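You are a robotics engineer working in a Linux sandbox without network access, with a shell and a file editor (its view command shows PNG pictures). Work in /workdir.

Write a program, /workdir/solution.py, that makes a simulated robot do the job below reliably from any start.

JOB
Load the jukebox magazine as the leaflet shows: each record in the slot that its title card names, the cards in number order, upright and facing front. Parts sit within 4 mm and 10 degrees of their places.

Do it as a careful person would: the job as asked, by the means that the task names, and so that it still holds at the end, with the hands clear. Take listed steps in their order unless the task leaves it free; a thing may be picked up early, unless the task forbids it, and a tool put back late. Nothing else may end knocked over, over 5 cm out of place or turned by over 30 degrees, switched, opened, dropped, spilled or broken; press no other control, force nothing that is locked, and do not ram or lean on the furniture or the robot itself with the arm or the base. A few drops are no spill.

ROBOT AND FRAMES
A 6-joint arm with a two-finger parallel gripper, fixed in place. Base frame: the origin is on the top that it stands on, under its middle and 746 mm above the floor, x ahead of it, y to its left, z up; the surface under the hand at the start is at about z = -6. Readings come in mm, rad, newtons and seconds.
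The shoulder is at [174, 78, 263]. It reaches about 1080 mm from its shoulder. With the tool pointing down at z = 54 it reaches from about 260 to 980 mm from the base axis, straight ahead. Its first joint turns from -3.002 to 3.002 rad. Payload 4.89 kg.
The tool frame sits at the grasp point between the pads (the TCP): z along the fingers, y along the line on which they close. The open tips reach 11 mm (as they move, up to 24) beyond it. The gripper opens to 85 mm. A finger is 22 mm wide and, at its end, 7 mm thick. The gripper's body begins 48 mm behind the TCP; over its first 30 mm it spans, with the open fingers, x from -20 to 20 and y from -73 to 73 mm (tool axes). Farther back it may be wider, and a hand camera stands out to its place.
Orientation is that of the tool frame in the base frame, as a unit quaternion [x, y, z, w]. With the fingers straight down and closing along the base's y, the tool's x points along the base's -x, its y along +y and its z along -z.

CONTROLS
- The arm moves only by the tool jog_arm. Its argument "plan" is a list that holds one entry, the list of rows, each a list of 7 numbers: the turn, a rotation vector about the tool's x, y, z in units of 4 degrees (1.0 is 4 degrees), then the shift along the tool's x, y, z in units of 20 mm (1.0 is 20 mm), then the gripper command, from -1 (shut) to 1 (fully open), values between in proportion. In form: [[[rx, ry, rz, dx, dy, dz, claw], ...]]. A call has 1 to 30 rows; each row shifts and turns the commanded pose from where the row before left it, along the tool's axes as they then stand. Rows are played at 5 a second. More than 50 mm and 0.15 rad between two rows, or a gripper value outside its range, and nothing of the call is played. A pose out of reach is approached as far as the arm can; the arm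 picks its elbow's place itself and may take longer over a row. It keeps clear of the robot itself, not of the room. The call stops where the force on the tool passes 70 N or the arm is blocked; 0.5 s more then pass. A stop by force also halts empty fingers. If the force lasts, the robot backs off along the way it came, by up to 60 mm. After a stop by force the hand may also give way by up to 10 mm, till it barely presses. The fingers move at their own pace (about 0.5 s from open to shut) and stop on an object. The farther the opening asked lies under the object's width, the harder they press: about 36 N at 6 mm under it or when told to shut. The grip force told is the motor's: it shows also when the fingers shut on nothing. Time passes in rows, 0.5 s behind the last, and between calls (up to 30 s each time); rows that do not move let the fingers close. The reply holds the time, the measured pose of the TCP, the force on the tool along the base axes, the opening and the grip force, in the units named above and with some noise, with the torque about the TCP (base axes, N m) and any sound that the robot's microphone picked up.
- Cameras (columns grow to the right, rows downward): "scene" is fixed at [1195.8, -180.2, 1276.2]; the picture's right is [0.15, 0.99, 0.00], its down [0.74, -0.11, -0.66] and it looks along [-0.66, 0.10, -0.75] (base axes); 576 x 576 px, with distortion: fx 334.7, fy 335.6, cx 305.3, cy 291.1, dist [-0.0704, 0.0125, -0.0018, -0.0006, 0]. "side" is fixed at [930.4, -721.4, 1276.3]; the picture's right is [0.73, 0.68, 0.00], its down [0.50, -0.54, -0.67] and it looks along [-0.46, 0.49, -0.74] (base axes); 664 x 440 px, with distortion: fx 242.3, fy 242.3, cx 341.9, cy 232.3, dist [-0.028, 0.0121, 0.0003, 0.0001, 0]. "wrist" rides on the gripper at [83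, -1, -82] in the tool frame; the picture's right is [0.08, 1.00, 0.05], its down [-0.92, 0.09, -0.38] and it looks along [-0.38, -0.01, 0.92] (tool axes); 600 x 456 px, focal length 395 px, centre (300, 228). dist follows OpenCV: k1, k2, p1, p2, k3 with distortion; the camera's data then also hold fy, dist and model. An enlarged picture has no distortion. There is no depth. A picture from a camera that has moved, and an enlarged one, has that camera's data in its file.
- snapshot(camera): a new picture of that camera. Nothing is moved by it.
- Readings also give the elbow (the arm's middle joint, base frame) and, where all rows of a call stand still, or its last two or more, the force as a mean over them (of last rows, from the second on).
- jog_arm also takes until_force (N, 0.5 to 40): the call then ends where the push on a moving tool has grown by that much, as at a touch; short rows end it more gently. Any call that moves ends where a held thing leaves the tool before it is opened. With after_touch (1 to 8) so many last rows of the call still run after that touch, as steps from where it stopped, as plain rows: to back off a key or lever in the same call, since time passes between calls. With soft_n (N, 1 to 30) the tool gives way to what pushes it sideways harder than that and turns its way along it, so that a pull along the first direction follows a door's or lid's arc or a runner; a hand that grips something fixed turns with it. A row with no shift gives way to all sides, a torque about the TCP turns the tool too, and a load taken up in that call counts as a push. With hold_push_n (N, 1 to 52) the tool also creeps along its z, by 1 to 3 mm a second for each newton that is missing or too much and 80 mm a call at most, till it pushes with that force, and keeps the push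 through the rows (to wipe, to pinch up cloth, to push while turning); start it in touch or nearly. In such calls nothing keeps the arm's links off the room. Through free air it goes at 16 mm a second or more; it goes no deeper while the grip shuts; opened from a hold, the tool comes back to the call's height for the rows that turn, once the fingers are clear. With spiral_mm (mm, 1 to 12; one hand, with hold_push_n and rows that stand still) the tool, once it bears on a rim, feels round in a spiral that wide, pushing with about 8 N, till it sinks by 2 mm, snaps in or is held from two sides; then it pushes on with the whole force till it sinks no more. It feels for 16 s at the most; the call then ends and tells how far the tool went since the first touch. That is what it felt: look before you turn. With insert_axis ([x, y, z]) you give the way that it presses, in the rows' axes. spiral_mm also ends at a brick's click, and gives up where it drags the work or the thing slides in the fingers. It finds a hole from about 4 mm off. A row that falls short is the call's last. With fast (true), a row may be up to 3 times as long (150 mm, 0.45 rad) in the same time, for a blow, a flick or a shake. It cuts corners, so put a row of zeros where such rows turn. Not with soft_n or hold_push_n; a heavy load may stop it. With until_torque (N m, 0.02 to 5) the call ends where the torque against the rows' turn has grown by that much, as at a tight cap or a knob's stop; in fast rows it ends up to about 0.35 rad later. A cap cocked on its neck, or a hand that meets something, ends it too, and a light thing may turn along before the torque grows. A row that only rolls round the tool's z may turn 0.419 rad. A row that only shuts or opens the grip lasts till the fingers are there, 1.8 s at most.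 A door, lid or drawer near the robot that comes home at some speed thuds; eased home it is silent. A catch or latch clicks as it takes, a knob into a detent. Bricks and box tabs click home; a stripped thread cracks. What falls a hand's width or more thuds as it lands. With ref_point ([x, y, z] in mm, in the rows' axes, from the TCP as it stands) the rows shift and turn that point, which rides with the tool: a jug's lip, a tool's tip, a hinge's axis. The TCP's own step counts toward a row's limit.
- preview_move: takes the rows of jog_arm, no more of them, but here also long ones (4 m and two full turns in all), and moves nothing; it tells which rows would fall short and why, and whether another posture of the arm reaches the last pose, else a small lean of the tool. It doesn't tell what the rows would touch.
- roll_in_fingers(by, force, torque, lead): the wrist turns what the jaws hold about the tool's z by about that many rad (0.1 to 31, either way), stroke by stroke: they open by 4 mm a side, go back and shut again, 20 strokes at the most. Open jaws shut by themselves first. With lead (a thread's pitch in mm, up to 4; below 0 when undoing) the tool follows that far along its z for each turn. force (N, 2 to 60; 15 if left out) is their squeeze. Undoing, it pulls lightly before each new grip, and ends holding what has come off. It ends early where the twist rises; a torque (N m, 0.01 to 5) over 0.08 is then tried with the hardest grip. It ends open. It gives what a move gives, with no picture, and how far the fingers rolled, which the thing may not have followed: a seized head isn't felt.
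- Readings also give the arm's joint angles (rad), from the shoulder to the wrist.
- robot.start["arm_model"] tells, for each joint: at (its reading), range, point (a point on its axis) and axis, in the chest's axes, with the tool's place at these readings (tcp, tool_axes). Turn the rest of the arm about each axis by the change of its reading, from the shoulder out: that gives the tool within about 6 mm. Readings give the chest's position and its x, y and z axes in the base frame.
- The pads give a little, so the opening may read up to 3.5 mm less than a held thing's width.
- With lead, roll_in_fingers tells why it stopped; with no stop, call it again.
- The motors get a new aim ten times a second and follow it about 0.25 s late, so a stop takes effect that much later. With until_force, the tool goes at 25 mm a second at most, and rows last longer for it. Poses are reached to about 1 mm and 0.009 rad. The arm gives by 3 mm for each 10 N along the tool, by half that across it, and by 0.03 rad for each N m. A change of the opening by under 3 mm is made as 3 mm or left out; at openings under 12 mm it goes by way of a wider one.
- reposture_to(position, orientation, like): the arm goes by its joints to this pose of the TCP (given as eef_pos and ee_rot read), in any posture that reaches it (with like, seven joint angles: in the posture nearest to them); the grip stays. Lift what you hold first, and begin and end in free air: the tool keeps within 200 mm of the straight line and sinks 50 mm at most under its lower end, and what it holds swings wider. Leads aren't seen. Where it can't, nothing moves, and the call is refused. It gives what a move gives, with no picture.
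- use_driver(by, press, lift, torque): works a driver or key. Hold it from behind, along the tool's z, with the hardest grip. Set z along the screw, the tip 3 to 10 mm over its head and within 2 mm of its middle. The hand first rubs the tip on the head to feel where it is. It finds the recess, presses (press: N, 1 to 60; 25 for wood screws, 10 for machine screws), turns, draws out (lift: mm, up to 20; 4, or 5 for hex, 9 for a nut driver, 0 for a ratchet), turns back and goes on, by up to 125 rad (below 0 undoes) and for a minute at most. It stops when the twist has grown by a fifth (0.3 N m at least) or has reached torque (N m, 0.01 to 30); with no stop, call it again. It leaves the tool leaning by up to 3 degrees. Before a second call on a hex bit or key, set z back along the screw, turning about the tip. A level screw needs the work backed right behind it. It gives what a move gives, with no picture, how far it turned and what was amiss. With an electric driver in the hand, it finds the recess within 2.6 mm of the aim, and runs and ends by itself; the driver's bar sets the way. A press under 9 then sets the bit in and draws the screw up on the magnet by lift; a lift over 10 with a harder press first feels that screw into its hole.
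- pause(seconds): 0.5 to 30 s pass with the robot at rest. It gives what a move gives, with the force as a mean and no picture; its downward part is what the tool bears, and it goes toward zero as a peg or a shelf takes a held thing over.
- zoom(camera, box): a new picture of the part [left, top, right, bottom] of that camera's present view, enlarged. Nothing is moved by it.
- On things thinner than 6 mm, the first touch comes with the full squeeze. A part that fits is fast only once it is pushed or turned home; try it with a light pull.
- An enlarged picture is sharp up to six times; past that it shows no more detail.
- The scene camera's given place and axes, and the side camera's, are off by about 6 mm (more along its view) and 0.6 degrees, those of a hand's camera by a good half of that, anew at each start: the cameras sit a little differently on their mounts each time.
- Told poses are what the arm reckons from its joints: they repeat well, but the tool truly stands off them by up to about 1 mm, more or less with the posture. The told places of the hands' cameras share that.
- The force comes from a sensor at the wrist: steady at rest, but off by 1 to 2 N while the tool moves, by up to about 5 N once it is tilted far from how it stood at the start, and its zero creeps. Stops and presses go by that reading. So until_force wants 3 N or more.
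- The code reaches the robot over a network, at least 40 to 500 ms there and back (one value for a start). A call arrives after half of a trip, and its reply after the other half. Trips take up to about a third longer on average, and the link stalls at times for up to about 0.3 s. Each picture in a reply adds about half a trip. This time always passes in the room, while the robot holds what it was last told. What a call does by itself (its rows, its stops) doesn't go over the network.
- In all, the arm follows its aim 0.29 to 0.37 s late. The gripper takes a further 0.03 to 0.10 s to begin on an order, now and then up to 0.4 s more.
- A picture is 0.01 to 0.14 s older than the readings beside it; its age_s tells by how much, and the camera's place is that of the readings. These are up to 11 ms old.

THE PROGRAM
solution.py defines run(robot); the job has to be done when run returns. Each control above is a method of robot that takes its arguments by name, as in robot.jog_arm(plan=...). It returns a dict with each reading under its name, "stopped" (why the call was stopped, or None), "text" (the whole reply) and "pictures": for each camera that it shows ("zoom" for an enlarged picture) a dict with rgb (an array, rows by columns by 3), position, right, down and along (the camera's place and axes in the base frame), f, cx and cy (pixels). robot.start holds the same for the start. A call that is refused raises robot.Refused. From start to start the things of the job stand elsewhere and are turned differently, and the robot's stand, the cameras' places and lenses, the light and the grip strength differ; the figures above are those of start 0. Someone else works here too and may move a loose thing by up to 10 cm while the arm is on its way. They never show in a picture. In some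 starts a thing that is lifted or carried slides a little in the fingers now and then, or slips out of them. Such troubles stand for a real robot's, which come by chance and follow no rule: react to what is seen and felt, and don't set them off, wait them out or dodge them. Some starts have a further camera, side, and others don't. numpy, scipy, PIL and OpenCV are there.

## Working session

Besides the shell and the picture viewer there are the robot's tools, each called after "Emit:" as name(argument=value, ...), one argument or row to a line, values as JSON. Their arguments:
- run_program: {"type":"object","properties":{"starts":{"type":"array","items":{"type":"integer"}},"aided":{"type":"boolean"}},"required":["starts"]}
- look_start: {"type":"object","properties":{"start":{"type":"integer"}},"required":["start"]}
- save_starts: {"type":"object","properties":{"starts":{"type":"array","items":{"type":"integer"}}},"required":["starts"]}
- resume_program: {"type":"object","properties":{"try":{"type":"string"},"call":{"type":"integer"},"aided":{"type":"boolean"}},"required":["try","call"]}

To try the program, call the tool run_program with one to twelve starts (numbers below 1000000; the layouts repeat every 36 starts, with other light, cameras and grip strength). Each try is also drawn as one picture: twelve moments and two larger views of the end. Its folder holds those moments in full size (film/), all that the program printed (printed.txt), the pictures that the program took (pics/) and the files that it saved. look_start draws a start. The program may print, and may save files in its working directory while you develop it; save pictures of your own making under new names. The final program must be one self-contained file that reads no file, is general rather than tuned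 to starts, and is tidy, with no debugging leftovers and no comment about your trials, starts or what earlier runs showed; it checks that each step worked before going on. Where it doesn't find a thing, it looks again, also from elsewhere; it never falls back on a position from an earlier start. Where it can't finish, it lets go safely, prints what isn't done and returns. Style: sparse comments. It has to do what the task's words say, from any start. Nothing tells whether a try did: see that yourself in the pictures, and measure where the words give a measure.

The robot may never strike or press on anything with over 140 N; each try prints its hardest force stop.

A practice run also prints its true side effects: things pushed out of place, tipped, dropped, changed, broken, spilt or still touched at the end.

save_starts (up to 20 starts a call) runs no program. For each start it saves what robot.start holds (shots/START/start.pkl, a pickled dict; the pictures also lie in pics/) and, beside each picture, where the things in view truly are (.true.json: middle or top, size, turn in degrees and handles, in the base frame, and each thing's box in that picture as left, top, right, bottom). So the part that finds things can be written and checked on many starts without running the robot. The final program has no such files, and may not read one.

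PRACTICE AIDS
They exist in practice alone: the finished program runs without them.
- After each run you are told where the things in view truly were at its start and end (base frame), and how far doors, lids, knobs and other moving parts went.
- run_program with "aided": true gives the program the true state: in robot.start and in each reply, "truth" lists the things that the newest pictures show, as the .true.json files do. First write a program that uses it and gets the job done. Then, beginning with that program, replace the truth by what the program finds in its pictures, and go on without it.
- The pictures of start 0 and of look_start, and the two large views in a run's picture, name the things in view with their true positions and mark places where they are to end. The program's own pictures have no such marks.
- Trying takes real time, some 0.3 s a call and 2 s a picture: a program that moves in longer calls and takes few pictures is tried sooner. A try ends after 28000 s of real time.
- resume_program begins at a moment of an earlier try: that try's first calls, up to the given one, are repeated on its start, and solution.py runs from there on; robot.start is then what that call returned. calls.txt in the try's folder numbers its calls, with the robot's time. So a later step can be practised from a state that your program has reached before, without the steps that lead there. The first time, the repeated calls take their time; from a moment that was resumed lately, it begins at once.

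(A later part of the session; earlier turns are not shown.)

```bash
cd /workdir && ls && ls dev src && wc -l src/* && cat dev/build.sh && cat src/a_head.py
```

```text
dev
pics
runs
shots
solution.py
src
start0
dev:
S.py
aided.py
base.py
build.sh
cal.pkl
ed.py
expA.py
expB.py
expC.py
expD.py
expE.py
fall.py
fallen.pkl
geo1.py
geo2.py
io_.py
lg.sh
lib.py
lr.sh
m1.png
m2.png
mont.py
off.py
old_p_job.py
show.py
src_016
t.py
t1.py
t10.py
t11.py
t12.py
t2.py
t3.py
t4.py
t5.py
t6.py
t7.py
t8.py
t9.py
tab.py
truths.pkl
wrap.py
x0.npy

src:
a_head.py
b_mag.py
c_rec.py
d_card.py
e_fall.py
k_room.py
m_arm.py
p_site.py
q_job.py
  106 src/a_head.py
  106 src/b_mag.py
  115 src/c_rec.py
   76 src/d_card.py
   75 src/e_fall.py
   58 src/k_room.py
  131 src/m_arm.py
  298 src/p_site.py
  343 src/q_job.py
 1308 total
#!/bin/bash
# build.sh [extra files appended]
cd /workdir; cat src/[a-y]_*.py "$@" > solution.py; python3 -c "import solution" && wc -l solution.py
"""Loads the jukebox magazine: the records into their slots, then the title cards into the rails."""
from collections import namedtuple

import cv2
import numpy as np
from scipy import ndimage
from scipy.optimize import least_squares, linear_sum_assignment
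from scipy.spatial.transform import Rotation as Rot

UP = np.array([0.0, 0.0, 1.0])


class Trouble(Exception):
    """A step did not work."""


class Lost(Trouble):
    """A part is nowhere to be seen."""


def unit(v):
    return np.asarray(v, float) / np.linalg.norm(v, axis=-1, keepdims=True)


def wrap(angle):
    return (angle + np.pi) % (2 * np.pi) - np.pi


def about_z(angle):
    c, s = np.cos(angle), np.sin(angle)
    return np.array([[c, -s, 0], [s, c, 0], [0, 0, 1.0]])


def heading(v):
    return np.arctan2(v[1], v[0])


def grid(xs, ys, zs):
    return np.squeeze(np.stack(np.meshgrid(xs, ys, zs, indexing='ij'), -1)).astype(float)


class Frame:
    """Place, axes and scale of a thing; calling it maps model points to the base frame."""

    def __init__(self, origin, axes, scale=1.0):
        self.origin, self.scale = np.array(origin, float), scale
        self.axes = axes if np.ndim(axes) else about_z(axes)
        self.yaw = heading(self.axes[:, 0])

    def __call__(self, *point):
        return self.origin + self.scale * np.squeeze(point) @ self.axes.T

    def __add__(self, shift):
        return Frame(self.origin + shift, self.axes, self.scale)

    def at_height(self, z):
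        return self + (z - self.origin[2]) * UP

    def local(self, points):
        return (points - self.origin) @ self.axes / self.scale

    def turned(self, *rotation):
        return Frame(self.origin, self.axes @ Rot.from_rotvec(rotation).as_matrix(), self.scale)

    def carried(self, before, after):
        """Where this frame is once the frame that it rides on has moved."""
        turn = after.axes @ before.axes.T
        return Frame(after.origin + turn @ (self.origin - before.origin), turn @ self.axes, self.scale)


class View:
    """A picture with its camera; mount is the camera's offset from its told pose."""

    def __init__(self, picture, mount):
        self.rgb = picture['rgb'].astype(np.float32)
        self.told = np.array(picture['position'], float)
        self.told_axes = Rot.from_matrix(np.column_stack([picture[k] for k in ('right', 'down', 'along')])).as_matrix()
        self.f, self.middle = picture['f'], np.array([picture['cx'], picture['cy']]) - 0.5
        self.remount(mount)

    def remount(self, mount):
        self.eye = self.told + self.told_axes @ mount[:3]
        self.axes = self.told_axes @ Rot.from_rotvec(mount[3:]).as_matrix()

    def project(self, points):
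        d = (points - self.eye) @ self.axes
        return d[..., :2] / np.maximum(d[..., 2:], 1) * self.f + self.middle

    def on_plane(self, pixels, point, normal=UP):
        rays = np.insert((pixels - self.middle) / self.f, 2, 1, axis=-1) @ self.axes.T
        return self.eye + rays * ((point - self.eye) @ normal / (rays @ normal))[..., None]

    def pixel_size(self, point):
        return (point - self.eye) @ self.axes[:, 2] / self.f

    def at(self, pixels, image=None):
        """Interpolated values at these pixels, NaN outside the picture."""
        image = self.rgb if image is None else image
        flat = pixels.reshape(-1, 2).astype(np.float32)
        padded = np.resize(flat, (len(flat) // 1024 + 1, 1024, 2))
        values = cv2.remap(image, padded, None, cv2.INTER_LINEAR, borderValue=(np.nan,) * 4)
        return values.reshape((-1,) + image.shape[2:])[:len(flat)].reshape(pixels.shape[:-1] + image.shape[2:])

    def sample(self, points, image=None):
        return self.at(self.project(points), image)
```

```bash
cd /workdir && cat src/q_job.py
```

```text
TRIES = 16


class RecordLoader:
    def __init__(self, site):
        self.site, self.arm, self.eyes = site, site.arm, site.eyes
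        self.parts, self.locate, self.check = site.records, site.locate_record, site.check_record

    @staticmethod
    def grasp(frame):
        lean, radius = 0.35, RECORD_RADIUS - 32 / frame.scale
        return face_grasp(frame, radius * np.sin(lean), radius * np.cos(lean), lean)

    def fetch(self, record):
        arm, grasp = self.arm, self.grasp(record.frame)
        arm.open(24 if abs(self.site.magazine.local(grasp.origin)[0]) > 130 else 12)
        arm.fly(grasp + -90 * grasp.axes[:, 2])
        rim = self.eyes.picture().sample(record.frame(RECORD_TOP.points[28:50, None] + grid(0, np.arange(-3, 3.1, 0.5), 0)))
        if likeness(rim, record.colour).max(1).mean() < 0.4:
            raise Trouble('it is no longer where it was')
        arm.move(grasp + -42 * grasp.axes[:, 2])
        arm.move(grasp, step=5, until_force=8)
        arm.take(2.0)

    def lift(self, record, *onward):
        """Lifts the record over the others, and carries it on at that height."""
        arm, seat = self.arm, self.site.seat(record)
        height = self.grasp(seat).origin[2] + 2 * RECORD_RADIUS * seat.scale + 45
        start = [arm.aim + rise * UP for rise in (10, 25, 45, 70) if arm.aim.origin[2] + rise < height]
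        arm.move(*start, *(pose.at_height(height) for pose in (arm.aim, *onward)), step=40)

    def put(self, frame):
        arm, seat = self.arm, self.grasp(frame)
        arm.move(seat.at_height(arm.aim.origin[2]), seat + 100 * UP, step=30)
        arm.travel(seat + 25 * UP, step=4, until_force=5)
        if not arm.lower(seat, 42):
            raise Trouble('it does not go into the slot')
        arm.open(9)
        arm.move(arm.aim + -45 * seat.axes[:, 2], step=15)

    def insert(self, record):
        site, magazine = self.site, self.site.magazine
        self.lift(record, Frame(magazine(record.place.origin[0] / 2, -30, 0), tool_axes(magazine.yaw - np.pi / 2, 0.05)))
        if not site.follow_magazine(self.eyes.picture(magazine.origin, 260)):
            site.refind_magazine(490)
        self.put(site.seat(record))

    def put_away(self, record):
        self.lift(record)
        self.put(record.home)


# A way to take a card: the tool's pose, the way it comes in, the opening before and after, and
# for a grasp by the faces its grip (place along the card, lean, depth).
Grasp = namedtuple('Grasp', 'pose way opening width grip')
DEPTH = 16
END_GRIPS = [(-24, lean, DEPTH) for lean in (-0.8, -1.05)]
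OTHER_GRIPS = [(x, lean, depth) for depth in (DEPTH, 10, 6) for lean in (0, -0.35, 0.35, -0.7, 0.7) for x in (-13, 13, -26, 26)] + END_GRIPS


def grip_pose(frame, grip):
    x, lean, depth = grip
    return face_grasp(frame, x, CARD[2] / 2 - depth / frame.scale, lean)


def by_faces(frame, grips, openings=(20, 10)):
    poses = [(grip_pose(frame, grip), grip) for grip in grips]
    return [Grasp(pose, pose.axes[:, 2], opening, CARD[1], grip) for opening in openings for pose, grip in poses]


def by_edges(frame, x, lean, spare, ease=0.0):
    """Fingertips beside the long edges of a card whose y points down; ease lets the hand stay more upright than the card."""
    slope = np.clip(np.arcsin(frame.axes[2, 2]), -ease, ease)
    level, width = frame.turned(np.pi / 2 - slope, 0, 0), frame.scale * (CARD[2] * np.cos(slope) + CARD[1] * abs(slope))
    axes = level.axes @ tool_axes(0, lean)
    corner = level(x, 0, CARD[1] / 2 - CARD[2] / 2 * abs(np.sin(slope)))
    pose = Frame(corner - axes @ [11 * np.sign(lean), 0, tip_reach(width + spare)], axes)
    return Grasp(pose, -level.axes[:, 2], width + spare, width, None)


class CardLoader:
    def __init__(self, site):
        self.site, self.arm, self.eyes = site, site.arm, site.eyes
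        self.parts, self.locate, self.check = site.cards, site.locate_card, site.check_card
        self.bench = Frame(site.holder(0, -190, CARD[2] / 2), site.holder.axes, site.holder.scale)
        self.in_vain = []

    def grips(self, card):
        """Grips with which the hand, which is wider than the rails, comes down between two records."""
        seat, records = self.site.seat(card), np.vstack([record_boxes(self.site.seat(record)) for record in self.site.records])
        grips = [(x, lean, DEPTH) for lean in sorted(np.arange(-8, 5) * 0.05, key=abs) for x in (CARD[0] / 6, -CARD[0] / 6)]
        room = {grip: min(6, clearance(hand_boxes(grip_pose(seat, grip), 10), records)) for grip in grips}
        return [grip for grip in sorted(grips, key=room.get, reverse=True) if room[grip] > max(room.values()) - 2]

    def room(self, grasp, obstacles):
        if grasp.pose.axes[2, 2] > -0.05 or abs(wrap(grasp.pose.yaw - self.arm.easy_head(grasp.pose(0, 0, -242)))) > 2.8:
            return -99
        return clearance(np.vstack([hand_boxes(grasp.pose + -back * grasp.way, grasp.opening) for back in (0, 15, 45)]), obstacles)

    def untried(self, pose):
        return all(np.linalg.norm(pose.origin - other.origin) > 18 or np.linalg.norm(pose.axes - other.axes) > 0.7 for other in self.in_vain)

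    def choose(self, card, grasps):
        """The first of the grasps with ample room, else the one with the most; None if none will do."""
        obstacles = self.site.obstacles(card)
        rooms = [min(3, round(self.room(grasp, obstacles))) for grasp in grasps]
        for i in sorted(range(len(grasps)), key=lambda i: -rooms[i])[:40]:
            pose, way = grasps[i][:2]
            if rooms[i] >= 1 and self.arm.reaches(pose + -45 * way, pose + 5 * way):
                return grasps[i]
        return None

    def glide(self, card, goal):
        """Goes over to a pose no higher than the hand, and the card if it is held, must."""
        arm, obstacles = self.arm, self.site.obstacles(card)

        def free(pose):
            held = [card_box(card.frame.carried(arm.pose, pose))] if arm.held_width else []
            return clearance(np.vstack([hand_boxes(pose, arm.width), *held]), obstacles) > 12

        for height in goal.origin[2] + np.arange(0, 300, 15):
            stops = arm.aim.at_height(max(height, arm.aim.origin[2])), goal.at_height(height)
            if all(map(free, arm.path(stops, 20)[0][len(arm.path(stops[:1], 20)[0]) - 1:])):
                break
        start = arm.pose
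        try:
            if not arm.travel(*stops, goal, step=20 if arm.held_width else 35):
                arm.move(goal, step=5, until_force=8)
        finally:
            if arm.held_width:
                card.frame = card.frame.carried(start, arm.pose)

    def grab(self, card, grasps):
        """Takes the card in one of these ways; tells whether any had room."""
        arm, grasp = self.arm, self.choose(card, [grasp for grasp in grasps if self.untried(grasp.pose)])
        if grasp is None:
            return False
        self.in_vain.append(grasp.pose)
        arm.open(grasp.opening)
        self.glide(card, grasp.pose + -45 * grasp.way)
        rim = card.frame(grid(np.arange(-38, 39, 4), np.arange(-3, 3.1, 0.5), [18, -18]))
        if likeness(self.eyes.picture().sample(rim), card.colour).max((1, 2)).mean() < 0.2:
            raise Trouble('it is no longer where it was')
        arm.move(grasp.pose + -(grasp.grip[2] + 4 if grasp.grip else 6) * grasp.way, step=5, until_force=8)
        arm.travel(grasp.pose + (0 if grasp.grip else 6) * grasp.way, step=4 if grasp.grip else 1.5, until_force=5)
        if (arm.pose.origin - grasp.pose.origin) @ grasp.way < (-3 if grasp.grip else 0):
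            raise Trouble('a finger came down on something')
        arm.take(grasp.width)
        card.grip, self.in_vain = grasp.grip, []
        card.frame += grasp.pose.axes[:, 1] * grasp.pose.local(arm.pose.origin)[1]
        return True

    def fetch(self, card):
        """Takes the card upright, or brings a fallen card one step nearer to that."""
        frame, grips = card.frame, self.grips(card)
        self.arm.fly(Frame(frame.at_height(self.site.magazine(0, 0, 200)[2]).origin, tool_axes(self.bench.yaw, -0.2)))
        lying = [flip for flip in flipped(frame) if flip.axes[2, 1] <= 0]
        ends = flipped(frame)[1:2] if card.printed else lying
        if card.printed and (self.grab(card, by_faces(frame, grips, (20,))) or self.grab(card, by_faces(frame, OTHER_GRIPS))):
            if card.grip not in grips or frame.axes[2, 2] < 0.97:
                self.regrip(card)
        elif self.grab(card, [by_edges(end, 26, 0, 12, 0.15) for end in ends if frame.origin[2] < self.site.table + 2]):
            self.stand(card)
        elif self.grab(card, [by_edges(flip, x, lean, spare, ease) for ease in (0.15, 0.35) for spare in (12, 6) for lean in (0, -0.45)
                              for x in (0, 16, -16, 32, -32) for flip in lying] + sum((by_faces(flip, OTHER_GRIPS) for flip in flipped(frame)), [])):
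            self.lay(card)
        else:
            self.drag(card)

    def set_down(self, card, frames):
        """Brings the held card just over the first of these places that has room; gives the tool's pose there."""
        opening = self.arm.width + 12
        put = self.choose(card, [Grasp(self.arm.pose.carried(card.frame, frame) + 5 * UP, -UP, opening, 0, None) for frame in frames])
        if put is None:
            raise Trouble('there is no room to set it down')
        self.glide(card, put.pose + 25 * UP)
        self.arm.settle()
        return put.pose + -5 * UP

    def let_go(self):
        self.arm.open(self.arm.width + 12)
        self.arm.travel(self.arm.aim + -35 * self.arm.aim.axes[:, 2], step=7)

    def lay(self, card):
        """Lays the held card on the bare table, or lets it tip over there, face up if the hand allows."""
        frames = [self.bench.turned(0, 0, yaw).turned(*tilt * np.array(axis)).turned(side * np.pi / 2, 0, 0)
                  for side in (-1, 1) for yaw in (0, np.pi) for tilt in (0, 0.5, 1.0, 1.36)
                  for axis in ([1, 0, 0], [-1, 0, 0], [0, 1, 0], [0, -1, 0])]
        put = self.set_down(card, [frame.at_height(self.site.table + frame.scale * abs(frame.axes[2]) @ CARD / 2) for frame in frames])
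        self.arm.travel(put + 2 * UP, step=3, until_force=5)
        self.let_go()

    def stand(self, card):
        """Stands a card that is held by its edges on end in a free pocket or slot, where its faces can be taken."""
        arm, magazine, holder = self.arm, self.site.magazine, self.site.holder
        others = np.vstack([card_box(other.frame) for other in self.parts if other is not card])
        places = [(magazine, x + 12, y, z - CARD[2] / 2) for x, y, z in POCKETS[:2:-1]] + [(holder, x, y, 7.7) for x, y in HOLDER_SLOTS]
        feet = [Frame(thing(*place), thing.axes, thing.scale).turned(-0.12, 0, 0) for thing, *place in places]
        frames = [Frame(foot(0, 0, CARD[0] / 2), foot.axes, foot.scale).turned(0, np.pi / 2, 0) for foot in feet]
        put = self.set_down(card, [flip for frame in frames if clearance(card_box(frame), others) > 5 for flip in flipped(frame)])
        arm.travel(put + 1.5 * UP, step=2, until_force=4)
        self.let_go()
        arm.move(Frame(arm.aim.origin + 110 * UP, tool_axes(put.yaw, -0.4)))

    def drag(self, card):
        """Slides the card under a fingertip: off what it leans on, or else to where the fingers fit beside it."""
        arm, frame, obstacles, plans = self.arm, card.frame, self.site.obstacles(card), []
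        flip = next(flip for flip in flipped(frame) if flip.axes[2, 1] <= 0)
        downhill = flip.axes[:, 1] * [-1, -1, 0]
        slope, wedged = np.linalg.norm(downhill), min(0, clearance(card_box(frame, 2), obstacles)) - 1
        ways = [(thing.yaw + quarter * np.pi / 2, 30) for thing in (self.site.holder, self.site.magazine) for quarter in range(4)]
        for yaw, least in ways + ([(heading(downhill), 10)] if slope > 0.2 else []):
            for head in yaw + np.arange(4) * np.pi / 2:
                press = Frame(frame.origin + 12 * downhill + (TIP + 3 + 8 * slope) * UP, tool_axes(head))
                for length in range(0, 260, 10):
                    shift = about_z(yaw) @ [length, 0, 0]
                    if self.room(Grasp(press + shift, -UP, 0, 0, None), obstacles) < 1 or clearance(card_box(frame + shift, 2), obstacles) < wedged:
                        break
                    if length >= least and self.untried(Frame(frame.origin, yaw)):
                        room = max(self.room(by_edges(flip + shift + 3 * UP, x, 0, 24, 0.35), obstacles) for x in (-16, 16))
                        plans.append(((min(room, 3) - length / 200 if room > 0 else length / 200 - 9) - least, press, shift))
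                        if room >= 3 and length >= 40:
                            break
        if not plans:
            raise Lost('the fingers cannot get at it')
        _, press, shift = max(plans, key=lambda plan: plan[0])
        self.in_vain.append(Frame(frame.origin, heading(shift)))
        arm.open(0)
        self.glide(card, press + 45 * UP)
        arm.travel(press + 10 * UP, step=4, until_force=5)
        down = arm.touch(press + -25 * UP)
        arm.travel(down + shift, step=max(3, np.linalg.norm(shift) / 29), until_force=25, hold_push_n=6)
        card.frame += shift

    def end_offset(self, view, card, frame):
        """How far the card's end on the camera's side is from that of this frame, along and across the card."""
        corner = min(grid(CARD[0] / 2 - 1, 0, [-CARD[2] / 2, CARD[2] / 2]), key=lambda corner: view.project(frame(corner))[1])
        xs, ys = np.arange(-14, 14, 0.2), np.arange(-6, 6.1, 0.2)
        colours, own = tint(np.nan_to_num(view.sample(frame(corner + grid(xs, ys, 0))))), tint(card.colour)
        colours = colours @ unit(own - own.mean())
        colours = np.maximum(colours - np.percentile(colours, 30, axis=1, keepdims=True), 0)
        amount = ndimage.gaussian_filter1d(colours.sum(1), 1.5)
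        end = np.cumsum(amount - (0.7 * amount.min() + 0.3 * amount.max())).argmax()
        profile = colours[max(end - 20, 0):end + 1].sum(0) ** 2 + 1e-9
        return np.array([xs[end], profile @ ys / profile.sum(), 0])

    def regrip(self, card):
        """Stands the card on the table, which levels it, and shifts the loosened fingers to the right grip."""
        arm, stand = self.arm, grip_pose(self.bench, card.grip)
        self.glide(card, stand + 28 * UP)
        arm.touch(stand + -8 * UP, 12)
        arm.open(8)
        arm.travel(stand, step=3, until_force=8)
        along = self.end_offset(self.eyes.picture(), card, self.bench)[0]
        card.grip, card.frame = self.grips(card)[0], self.bench + along * self.bench.axes[:, 0]
        arm.move(grip_pose(card.frame, card.grip), step=4, until_force=8)
        arm.take(CARD[1])

    def insert(self, card):
        site, arm, magazine = self.site, self.arm, self.site.magazine
        height = grip_pose(self.bench.at_height(site.holder(0, 0, 85)[2]), card.grip).origin[2]
        axes = tool_axes(magazine.yaw, card.grip[1])
        out = Frame(magazine(magazine.local(arm.aim.origin)[0], -125, 0), axes)
        station = Frame(magazine(10, -125, 0), tool_axes(magazine.yaw, 0, 0.27))
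        arm.move(arm.aim + 8 * UP, arm.aim + 20 * UP, *(pose.at_height(height) for pose in (arm.aim, out, station)), step=35)
        if not site.follow_magazine(self.eyes.picture()):
            site.refind_magazine()
            station = Frame(site.magazine(0, -125, 310), axes)
            arm.move(station, station.at_height(height))
        hover = grip_pose(site.seat(card), card.grip).at_height(height)
        before = hover + -50 * site.magazine.axes[:, 1]
        arm.move(before, hover, step=25)
        view = self.eyes.picture()
        site.follow_magazine(view)
        seat = grip_pose(site.seat(card), card.grip)
        offset = self.end_offset(view, card, site.seat(card).carried(seat, arm.pose))
        if abs(offset[0]) < 4:
            seat += site.magazine.axes @ (offset * [-0.6, -1, 0])
            arm.travel(seat + 15 * UP, step=4, until_force=5)
            if arm.lower(seat, 3.5):
                # On its way out the front finger tips the card against the pocket's back wall.
                arm.open(9)
                arm.move(*(arm.aim + site.magazine.axes @ [0, y, z] for y, z in [(1, 8), (5.5, 10), (5.5, 24)]), step=5)
                return
        arm.move(hover, before, step=20)
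        card.frame = site.seat(card).carried(seat, arm.pose)
        self.regrip(card)
        raise Trouble('it had shifted in the fingers')

    put_away = lay


def load(loader, part):
    """Works on a part until it is seen in its place."""
    arm = loader.arm
    for _ in range(TRIES):
        try:
            if not (part.done or part.known or arm.held_width):
                loader.locate(part)
            part.known = False
            if part.done:
                return
            if not arm.held_width:
                loader.fetch(part)
            if arm.held_width > 10:
                loader.put_away(part)
            elif arm.held_width:
                loader.insert(part)
                loader.check(part)
        except Lost as trouble:
            print(f'{part.name}: {trouble}')
            return
        except (Trouble, arm.robot.Refused) as trouble:
            print(f'{part.name}: {trouble}')
            if not arm.held_width:
                part.frame = Frame(arm.pose.origin, part.frame.axes, part.frame.scale).at_height(part.home.origin[2])
                arm.withdraw()
    if arm.held_width:
        loader.put_away(part)


def run(robot):
    site = Site(robot)
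    try:
        site.find_magazine()
        site.survey_cards()
        site.survey_records()
        steps = [(loader, part) for loader in (RecordLoader(site), CardLoader(site)) for part in loader.parts]
        for loader, part in steps:
            load(loader, part)
        for loader, part in steps:
            loader.check(part)
            load(loader, part)
    except (Trouble, robot.Refused) as trouble:
        print(f'The job is not finished: {trouble}')
    for part in site.records + site.cards:
        if not part.done:
            print(f'Not done: the {part.name} is not in its place')
    try:
        site.stand_clear()
    except (Trouble, robot.Refused) as trouble:
        print(f'The hand is not clear: {trouble}')
```

```bash
cd /workdir && cat src/p_site.py
```

```text
COLOURS = {'red': 0.0, 'orange': 0.33, 'yellow': 0.78, 'green': 2.1, 'blue': -2.35, 'purple': -1.45}


def likeness(rgb, colour):
    """1 where a pixel has about this hue and is not greyish."""
    rgb = np.nan_to_num(rgb)
    vivid = np.ptp(rgb, axis=-1) / (rgb.max(-1) + 10)
    return np.clip(vivid / 0.15 - 1.3, 0, 1) * np.clip(3 - abs(wrap(hue(rgb) - hue(colour))) / 0.2, 0, 1)


def match_hues(parts, hues):
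    return linear_sum_assignment([[wrap(hue(part.colour) - other) ** 2 for other in hues] for part in parts])[1]


class Part:
    def __init__(self, name, frame, colour):
        self.name, self.frame, self.home, self.colour = name, frame, frame, colour
        self.number = self.place = self.grip = None
        self.done, self.known, self.printed = False, True, True


class Eyes:
    def __init__(self, robot, arm):
        self.robot, self.arm, self.mount = robot, arm, np.zeros(6)
        view = View(robot.start['pictures']['wrist'], self.mount)
        self.camera = Frame(arm.pose.local(view.eye), arm.pose.axes.T @ view.axes)
        self.f, self.size = view.f, np.array(view.rgb.shape[1::-1])

    def picture(self, target=None, span=None):
        """A picture from where the hand is, enlarged to span mm around the target."""
        self.arm.settle()
        middle = half = self.size / 2
        if span:
            d = self.camera.local(self.arm.pose.local(target))
            half = half * min(1, span * self.f / d[2] / self.size[1])
            middle = np.clip(middle + d[:2] / d[2] * self.f, half, self.size - half)
        reply = self.robot.zoom(camera='wrist', box=np.r_[middle - half, middle + half].tolist())
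        return View(reply['pictures']['zoom'], self.mount)

    def look(self, eye, target, head, span=None):
        sight, d = self.camera.axes @ [0, -0.12, 1], (target - eye) @ about_z(head)
        axes = tool_axes(head, np.arctan2(-d[0], -d[2]) - np.arctan2(-sight[0], sight[2]))
        self.arm.fly(Frame(eye - axes @ self.camera.origin, axes))
        return self.picture(target, span)


class Site:
    """Finds the things on the table and keeps track of where they are."""

    def __init__(self, robot):
        self.arm = Arm(robot)
        self.eyes = Eyes(robot, self.arm)
        self.magazine = self.table = self.figures = self.holder = self.rack = None
        self.records, self.cards = [], []

    def look(self, frame, eye, target, head, span=None):
        """Looks from and at points (mm) of a frame, with the hand turned by head degrees from it."""
        level = Frame(frame.origin, frame.yaw)
        return self.eyes.look(level(eye), level(target), level.yaw + np.radians(head), span)

    def rise(self, height):
        if self.arm.pose.origin[2] < height:
            self.arm.move(self.arm.aim.at_height(height), step=30)

    def clear_view(self):
        """Takes the empty hand up and its fingers out of the picture."""
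        self.rise(self.magazine(0, 0, 200)[2])
        self.arm.open(85)

    def stand_clear(self):
        """Sets down whatever is still held and takes the hand away."""
        if self.arm.held_width:
            self.arm.travel(self.arm.aim.at_height(self.table), step=3, until_force=5)
            self.arm.withdraw()
        self.rise(300)
        self.arm.open(85)

    def find_magazine(self):
        side, doubtful = np.sign(heading(self.arm.pose.origin) + 0.3), []
        for radius, azimuth in [(640, 0.6), (640, 0), (640, -0.6), (520, -1.2), (520, -0.3), (520, 0.3), (520, 1.2)]:
            self.rise(420)
            spot = about_z(side * azimuth - 0.3) @ [radius, 0, 0]
            score, guess = guess_magazine(self.eyes.look(spot + 570 * UP, spot, heading(spot) + 0.15))
            if score <= 0.75:
                doubtful.append((score, guess))
            elif self.measure_magazine(guess):
                return
        for _, guess in sorted(doubtful, key=lambda entry: -entry[0])[:2]:
            self.rise(420)
            if self.measure_magazine(guess_magazine(self.look(guess, (0, -60, 480), (0, 40, 0), -90))[1]):
                return
        raise Trouble('the magazine was not found')

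    def measure_magazine(self, guess):
        sightings = []
        for eye, head, span in [((-60, -90, 340), -112, 240), ((0, -90, 330), 90, 240), ((90, -100, 290), 0, 280), ((30, -210, 240), -82, 230)]:
            view = self.look(guess, eye, (0, 0, 0), head, span)
            pixels = match_marks(view, guess, 60, 0.2, 10)
            if pixels is None and sightings:
                pixels = match_marks(view, guess, 10, 0.2, 7)
            if pixels is not None:
                sightings.append((view, pixels))
                guess = refit_magazine(view, pixels, guess)
            elif not sightings and head == 90:
                return False
        if len(sightings) < 3:
            return False
        if self.table is None:
            self.table = self.feel_table(Frame(guess(60, -130, 0), tool_axes(guess.yaw - 1.4)))
        self.magazine, self.eyes.mount, misfit = calibrate(sightings, guess, self.table)
        self.figures = strip_figures(sightings[-1][0], self.magazine)
        return misfit < 0.5

    def feel_table(self, pose):
        self.arm.open(0)
        self.arm.move(pose.at_height(150), pose.at_height(TIP + 20), step=25)
        height = self.arm.touch(pose.at_height(TIP - 30)).origin[2] - TIP
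        self.arm.move(pose.at_height(150))
        self.arm.open(85)
        return height

    def survey_cards(self):
        magazine, scale = self.magazine, self.magazine.scale
        area = magazine(grid(np.arange(150, 450, 2.0), np.arange(-200, 300, 1.5), CARD_HEIGHT))
        yaws, scores = magazine.yaw + np.radians(np.arange(-42, 43, 3)), []
        for eye, head, behind in [((280, -210, 270), -85, 0), ((330, -120, 330), -60, 0), ((300, 220, 360), 90, np.pi)]:
            view = self.look(magazine, eye, (280, 30, -30), head, 360)
            new = [frame for frame, score in find_cards(view, area, yaws + behind, scale, 6) if score > 0.7
                   and all(np.linalg.norm(frame.origin - card.frame.origin) > 25 for card in self.cards)]
            if new:
                middle = Frame(np.mean([frame.origin for frame in new], 0), new[0].yaw)
                views = [self.look(middle, (110, -170, 310), (0, 0, 0), -50, 230),
                         self.look(middle, (-40, -230, 290), (0, 0, 0), -95, 200)]
                for frame in new:
                    frame, support = fit_outline(views, CARD_STANDING, frame, [3, 3, 1, 0.03, 0.01, 0.03], (2, 1.5, 1))
                    if support > 0.55:
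                        self.cards.append(Part('card', frame, card_colour(views, frame)))
                        scores.append(number_scores(views, frame, self.figures))
            if len(self.cards) >= 6:
                break
        if len(self.cards) != 6:
            raise Trouble(f'{len(self.cards)} title cards were found instead of six')
        for card, score, slot in zip(self.cards, scores, linear_sum_assignment(scores, maximize=True)[1]):
            if score[slot] < 0.5:
                raise Trouble('the number on a title card cannot be read')
            card.number = slot + 1
        self.cards.sort(key=lambda card: card.number)
        for card, pocket, i in zip(self.cards, POCKETS, match_hues(self.cards, COLOURS.values())):
            card.place, card.name = Frame(pocket, 0.0), list(COLOURS)[i] + ' card'
        along = sum(card.home.axes[:, 0] * np.sign(card.home.axes[:, 0] @ magazine.axes[:, 0]) for card in self.cards)
        self.holder = Frame(np.mean([card.home.origin for card in self.cards], 0), heading(along), scale).at_height(self.table)

    def see_rack(self, shift):
        views = [self.look(self.magazine, (-50, shift - 110, 350), (-270, shift + 20, 60), -30, 430),
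                 self.look(self.magazine, (-50, shift + 100, 350), (-270, shift + 20, 60), 20, 430)]
        return [Part('record', frame, record_colour(views, frame))
                for frame, support in find_records(views, self.magazine) if support > 0.5]

    def survey_records(self):
        for shift in (0, -70, 40):
            found = self.see_rack(shift)
            if len(found) == len(self.cards):
                break
        else:
            raise Trouble(f'{len(found)} records were found instead of six')
        self.records = [found[i] for i in match_hues(self.cards, [hue(record.colour) for record in found])]
        for record, card in zip(self.records, self.cards):
            record.name, record.number = card.name.replace('card', 'record'), card.number
            record.place = Frame(MARKS[card.number - 1] + [0, 85.8, RECORD_HEIGHT], -np.pi / 2)
        self.rack = Frame(np.mean([record.home.origin for record in found], 0), self.holder.axes, self.holder.scale).at_height(self.table)

    def seat(self, part):
        return Frame(self.magazine(part.place.origin), self.magazine.axes @ part.place.axes, self.magazine.scale)

    def follow_magazine(self, view):
        """Updates the magazine's place from a picture; tells whether the picture shows it."""
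        for reach, turn, needed in [(130, 0.6, 10), (5, 0.04, 3)]:
            pixels = match_marks(view, self.magazine, reach, turn, needed)
            if pixels is not None:
                self.magazine = refit_magazine(view, pixels, self.magazine)
                return True
        return False

    def refind_magazine(self, height=400):
        self.rise(self.magazine(0, 0, 310)[2])
        for x in (0, 70, -70):
            if self.follow_magazine(self.look(self.magazine, (x, -190, height), (x, 0, 0), -90, 340)):
                return
            score, guess = guess_magazine(self.look(self.magazine, (x, -60, 500), (x, 40, 0), -90))
            if score > 0.6:
                self.magazine = Frame(guess.origin, guess.yaw, self.magazine.scale).at_height(self.magazine.origin[2])
        raise Trouble('the magazine was not found again')

    def see_magazine(self, eye, target, head, span):
        view = self.look(self.magazine, eye, target, head, span)
        if self.follow_magazine(view):
            return view
        self.refind_magazine()
        return self.look(self.magazine, eye, target, head, span)

    def obstacles(self, but):
        table, leaflet = (-900, 900, -900, 900, -900, 0), (-260, 260, 200, 450, -60, 250)
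        return np.vstack([boxes(self.holder, table), boxes(self.magazine, leaflet), magazine_boxes(self.magazine),
                          holder_boxes(self.holder), rack_boxes(self.rack)]
                         + [record_boxes(record.frame) for record in self.records if record is not but]
                         + [card_box(card.frame) for card in self.cards if card is not but])

    def record_in(self, view, record, number):
        """The record's frame if the picture shows it down in this slot, else None."""
        seat = self.seat(record) + (number - record.number) * SLOT_PITCH * self.magazine.scale * self.magazine.axes[:, 0]
        frame, support = fit_outline([view], RECORD_TOP, seat, [5, 5, 0.05, 0.005, 1e-4, 0.005], (6, 4, 2.5, 1.5))
        seen = hue(record_colour([view], frame))
        nearest = min(self.records, key=lambda other: abs(wrap(hue(other.colour) - seen)))
        if support > 0.5 and nearest is record and (abs(seat.local(frame.origin)) < [4, 7, 4]).all():
            return frame
        return None

    def check_record(self, record):
        x = record.place.origin[0]
        self.clear_view()
        frame = self.record_in(self.see_magazine((x / 2 + 130, -130, 320), (x / 2, 40, 50), -50, 300), record, record.number)
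        record.frame, record.done = frame or record.frame, frame is not None

    def locate_record(self, record):
        self.clear_view()
        for shift in (0, -70, 40):
            for found in self.see_rack(shift):
                if min(self.records, key=lambda other: abs(wrap(hue(other.colour) - hue(found.colour)))) is record:
                    record.frame = found.frame
                    return
            view = self.see_magazine((130 + shift, -130, 340), (0, 40, 50), -50, 340)
            for number in range(1, 11):
                frame = self.record_in(view, record, number)
                if frame:
                    record.frame, record.done = frame, number == record.number
                    return
        raise Lost('it is in neither the rack nor the magazine')

    def card_seated(self, card):
        seat = self.seat(card)
        turn = Rot.from_matrix(seat.axes.T @ card.frame.axes).as_rotvec()
        return card.printed and np.linalg.norm(card.frame.origin - seat.origin) < 3.5 and np.linalg.norm(turn + [0.03, 0, 0]) < 0.13

    def check_card(self, card):
        x = card.place.origin[0]
        self.clear_view()
        view = self.see_magazine((x / 2 + 110, -190, 240), (x / 2, -25, -10), -55, 200)
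        slack = [3, 3, 0.3, 0.2, 0.02, 0.02]
        frame, support = fit_outline([view], CARD_STANDING, self.seat(card).turned(-0.07, 0, 0), slack, (2.5, 2, 1.5, 1))
        if support > 0.7:
            card.frame, card.printed = frame, print_support(view, whiteness(view), np.zeros(3), frame) > 0.3
        card.done = support > 0.7 and self.card_seated(card)

    def card_candidates(self, card, views, middle, reach):
        others = np.array([other.frame.origin for other in self.cards if other is not card])

        def allowed(points):
            x, y, _ = self.magazine.local(points).T
            behind = (y > 10) & (abs(x) < 130) | (y > 200) & (abs(x) < 180)
            apart = np.linalg.norm(points[:, None] - others, axis=2).min(1) > 8
            return apart & ~behind & (np.linalg.norm(points - middle, axis=1) < reach)

        found = search_card(views, card.colour, self.table, self.holder.scale, allowed)
        return [(score, frame) for score, frame in found if score > 0.5 and allowed(frame.origin[None])[0]]

    def inspect_card(self, card, spot):
        """The best fit of the card near a spot, as confidence, frame and whether its print was seen."""
        views = [self.look(Frame(spot, self.holder.yaw), eye, (0, 0, 0), head, 190)
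                 for eye, head in [((-120, -10, 340), -90), ((20, -210, 280), -85), ((140, 0, 330), -20)]]
        found = self.card_candidates(card, views, spot, 90)
        fits = [fit_card(views, frame) for frame in [card.frame] + [frame for score, frame in found[:6] if score > found[0][0] - 0.08]]
        return max([(support + 0.2 * printed, frame, printed) for support, frame, printed in fits],
                   key=lambda fit: fit[0], default=(0, None, False))

    def locate_card(self, card):
        self.clear_view()
        tried, fits = [], [(0, None, False)]
        for area in [card.frame.origin, self.holder(30, -90, 0), self.magazine(-40, -130, 0), self.holder(170, 0, 0), self.magazine(-280, -160, 0)]:
            view = self.look(Frame(area, self.holder.yaw).at_height(self.table), (0, -150, 480), (0, 0, 0), -90)
            for record in self.records:
                disc = view.project(record.frame(1.04 * record_outline(np.arange(0, 6.3, 0.2)).points)).round().astype(np.int32)
                cv2.fillConvexPoly(view.rgb, disc, 0)
                cv2.polylines(view.rgb, [disc], True, 0, 7)
            for _, frame in self.card_candidates(card, [view], area, 500):
                if max(fit[0] for fit in fits) < 0.85 and all(np.linalg.norm(frame.origin - spot) > 55 for spot in tried):
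                    tried.append(frame.origin)
                    fits.append(self.inspect_card(card, frame.at_height(self.table + 20).origin))
            confidence, frame, printed = max(fits, key=lambda fit: fit[0])
            if confidence >= 0.85:
                break
        if confidence < 0.55:
            raise Lost('it was not found again')
        if frame.origin[2] < self.table + 3.6:
            frame = frame.turned(*np.cross([0, np.sign(frame.axes[2, 1]), 0], frame.axes[2])).at_height(self.table + CARD[1] / 2)
        card.frame, card.printed = frame, printed
        self.see_magazine((110, -190, 300), (0, -25, -10), -55, 260)
        card.done = self.card_seated(card)
```

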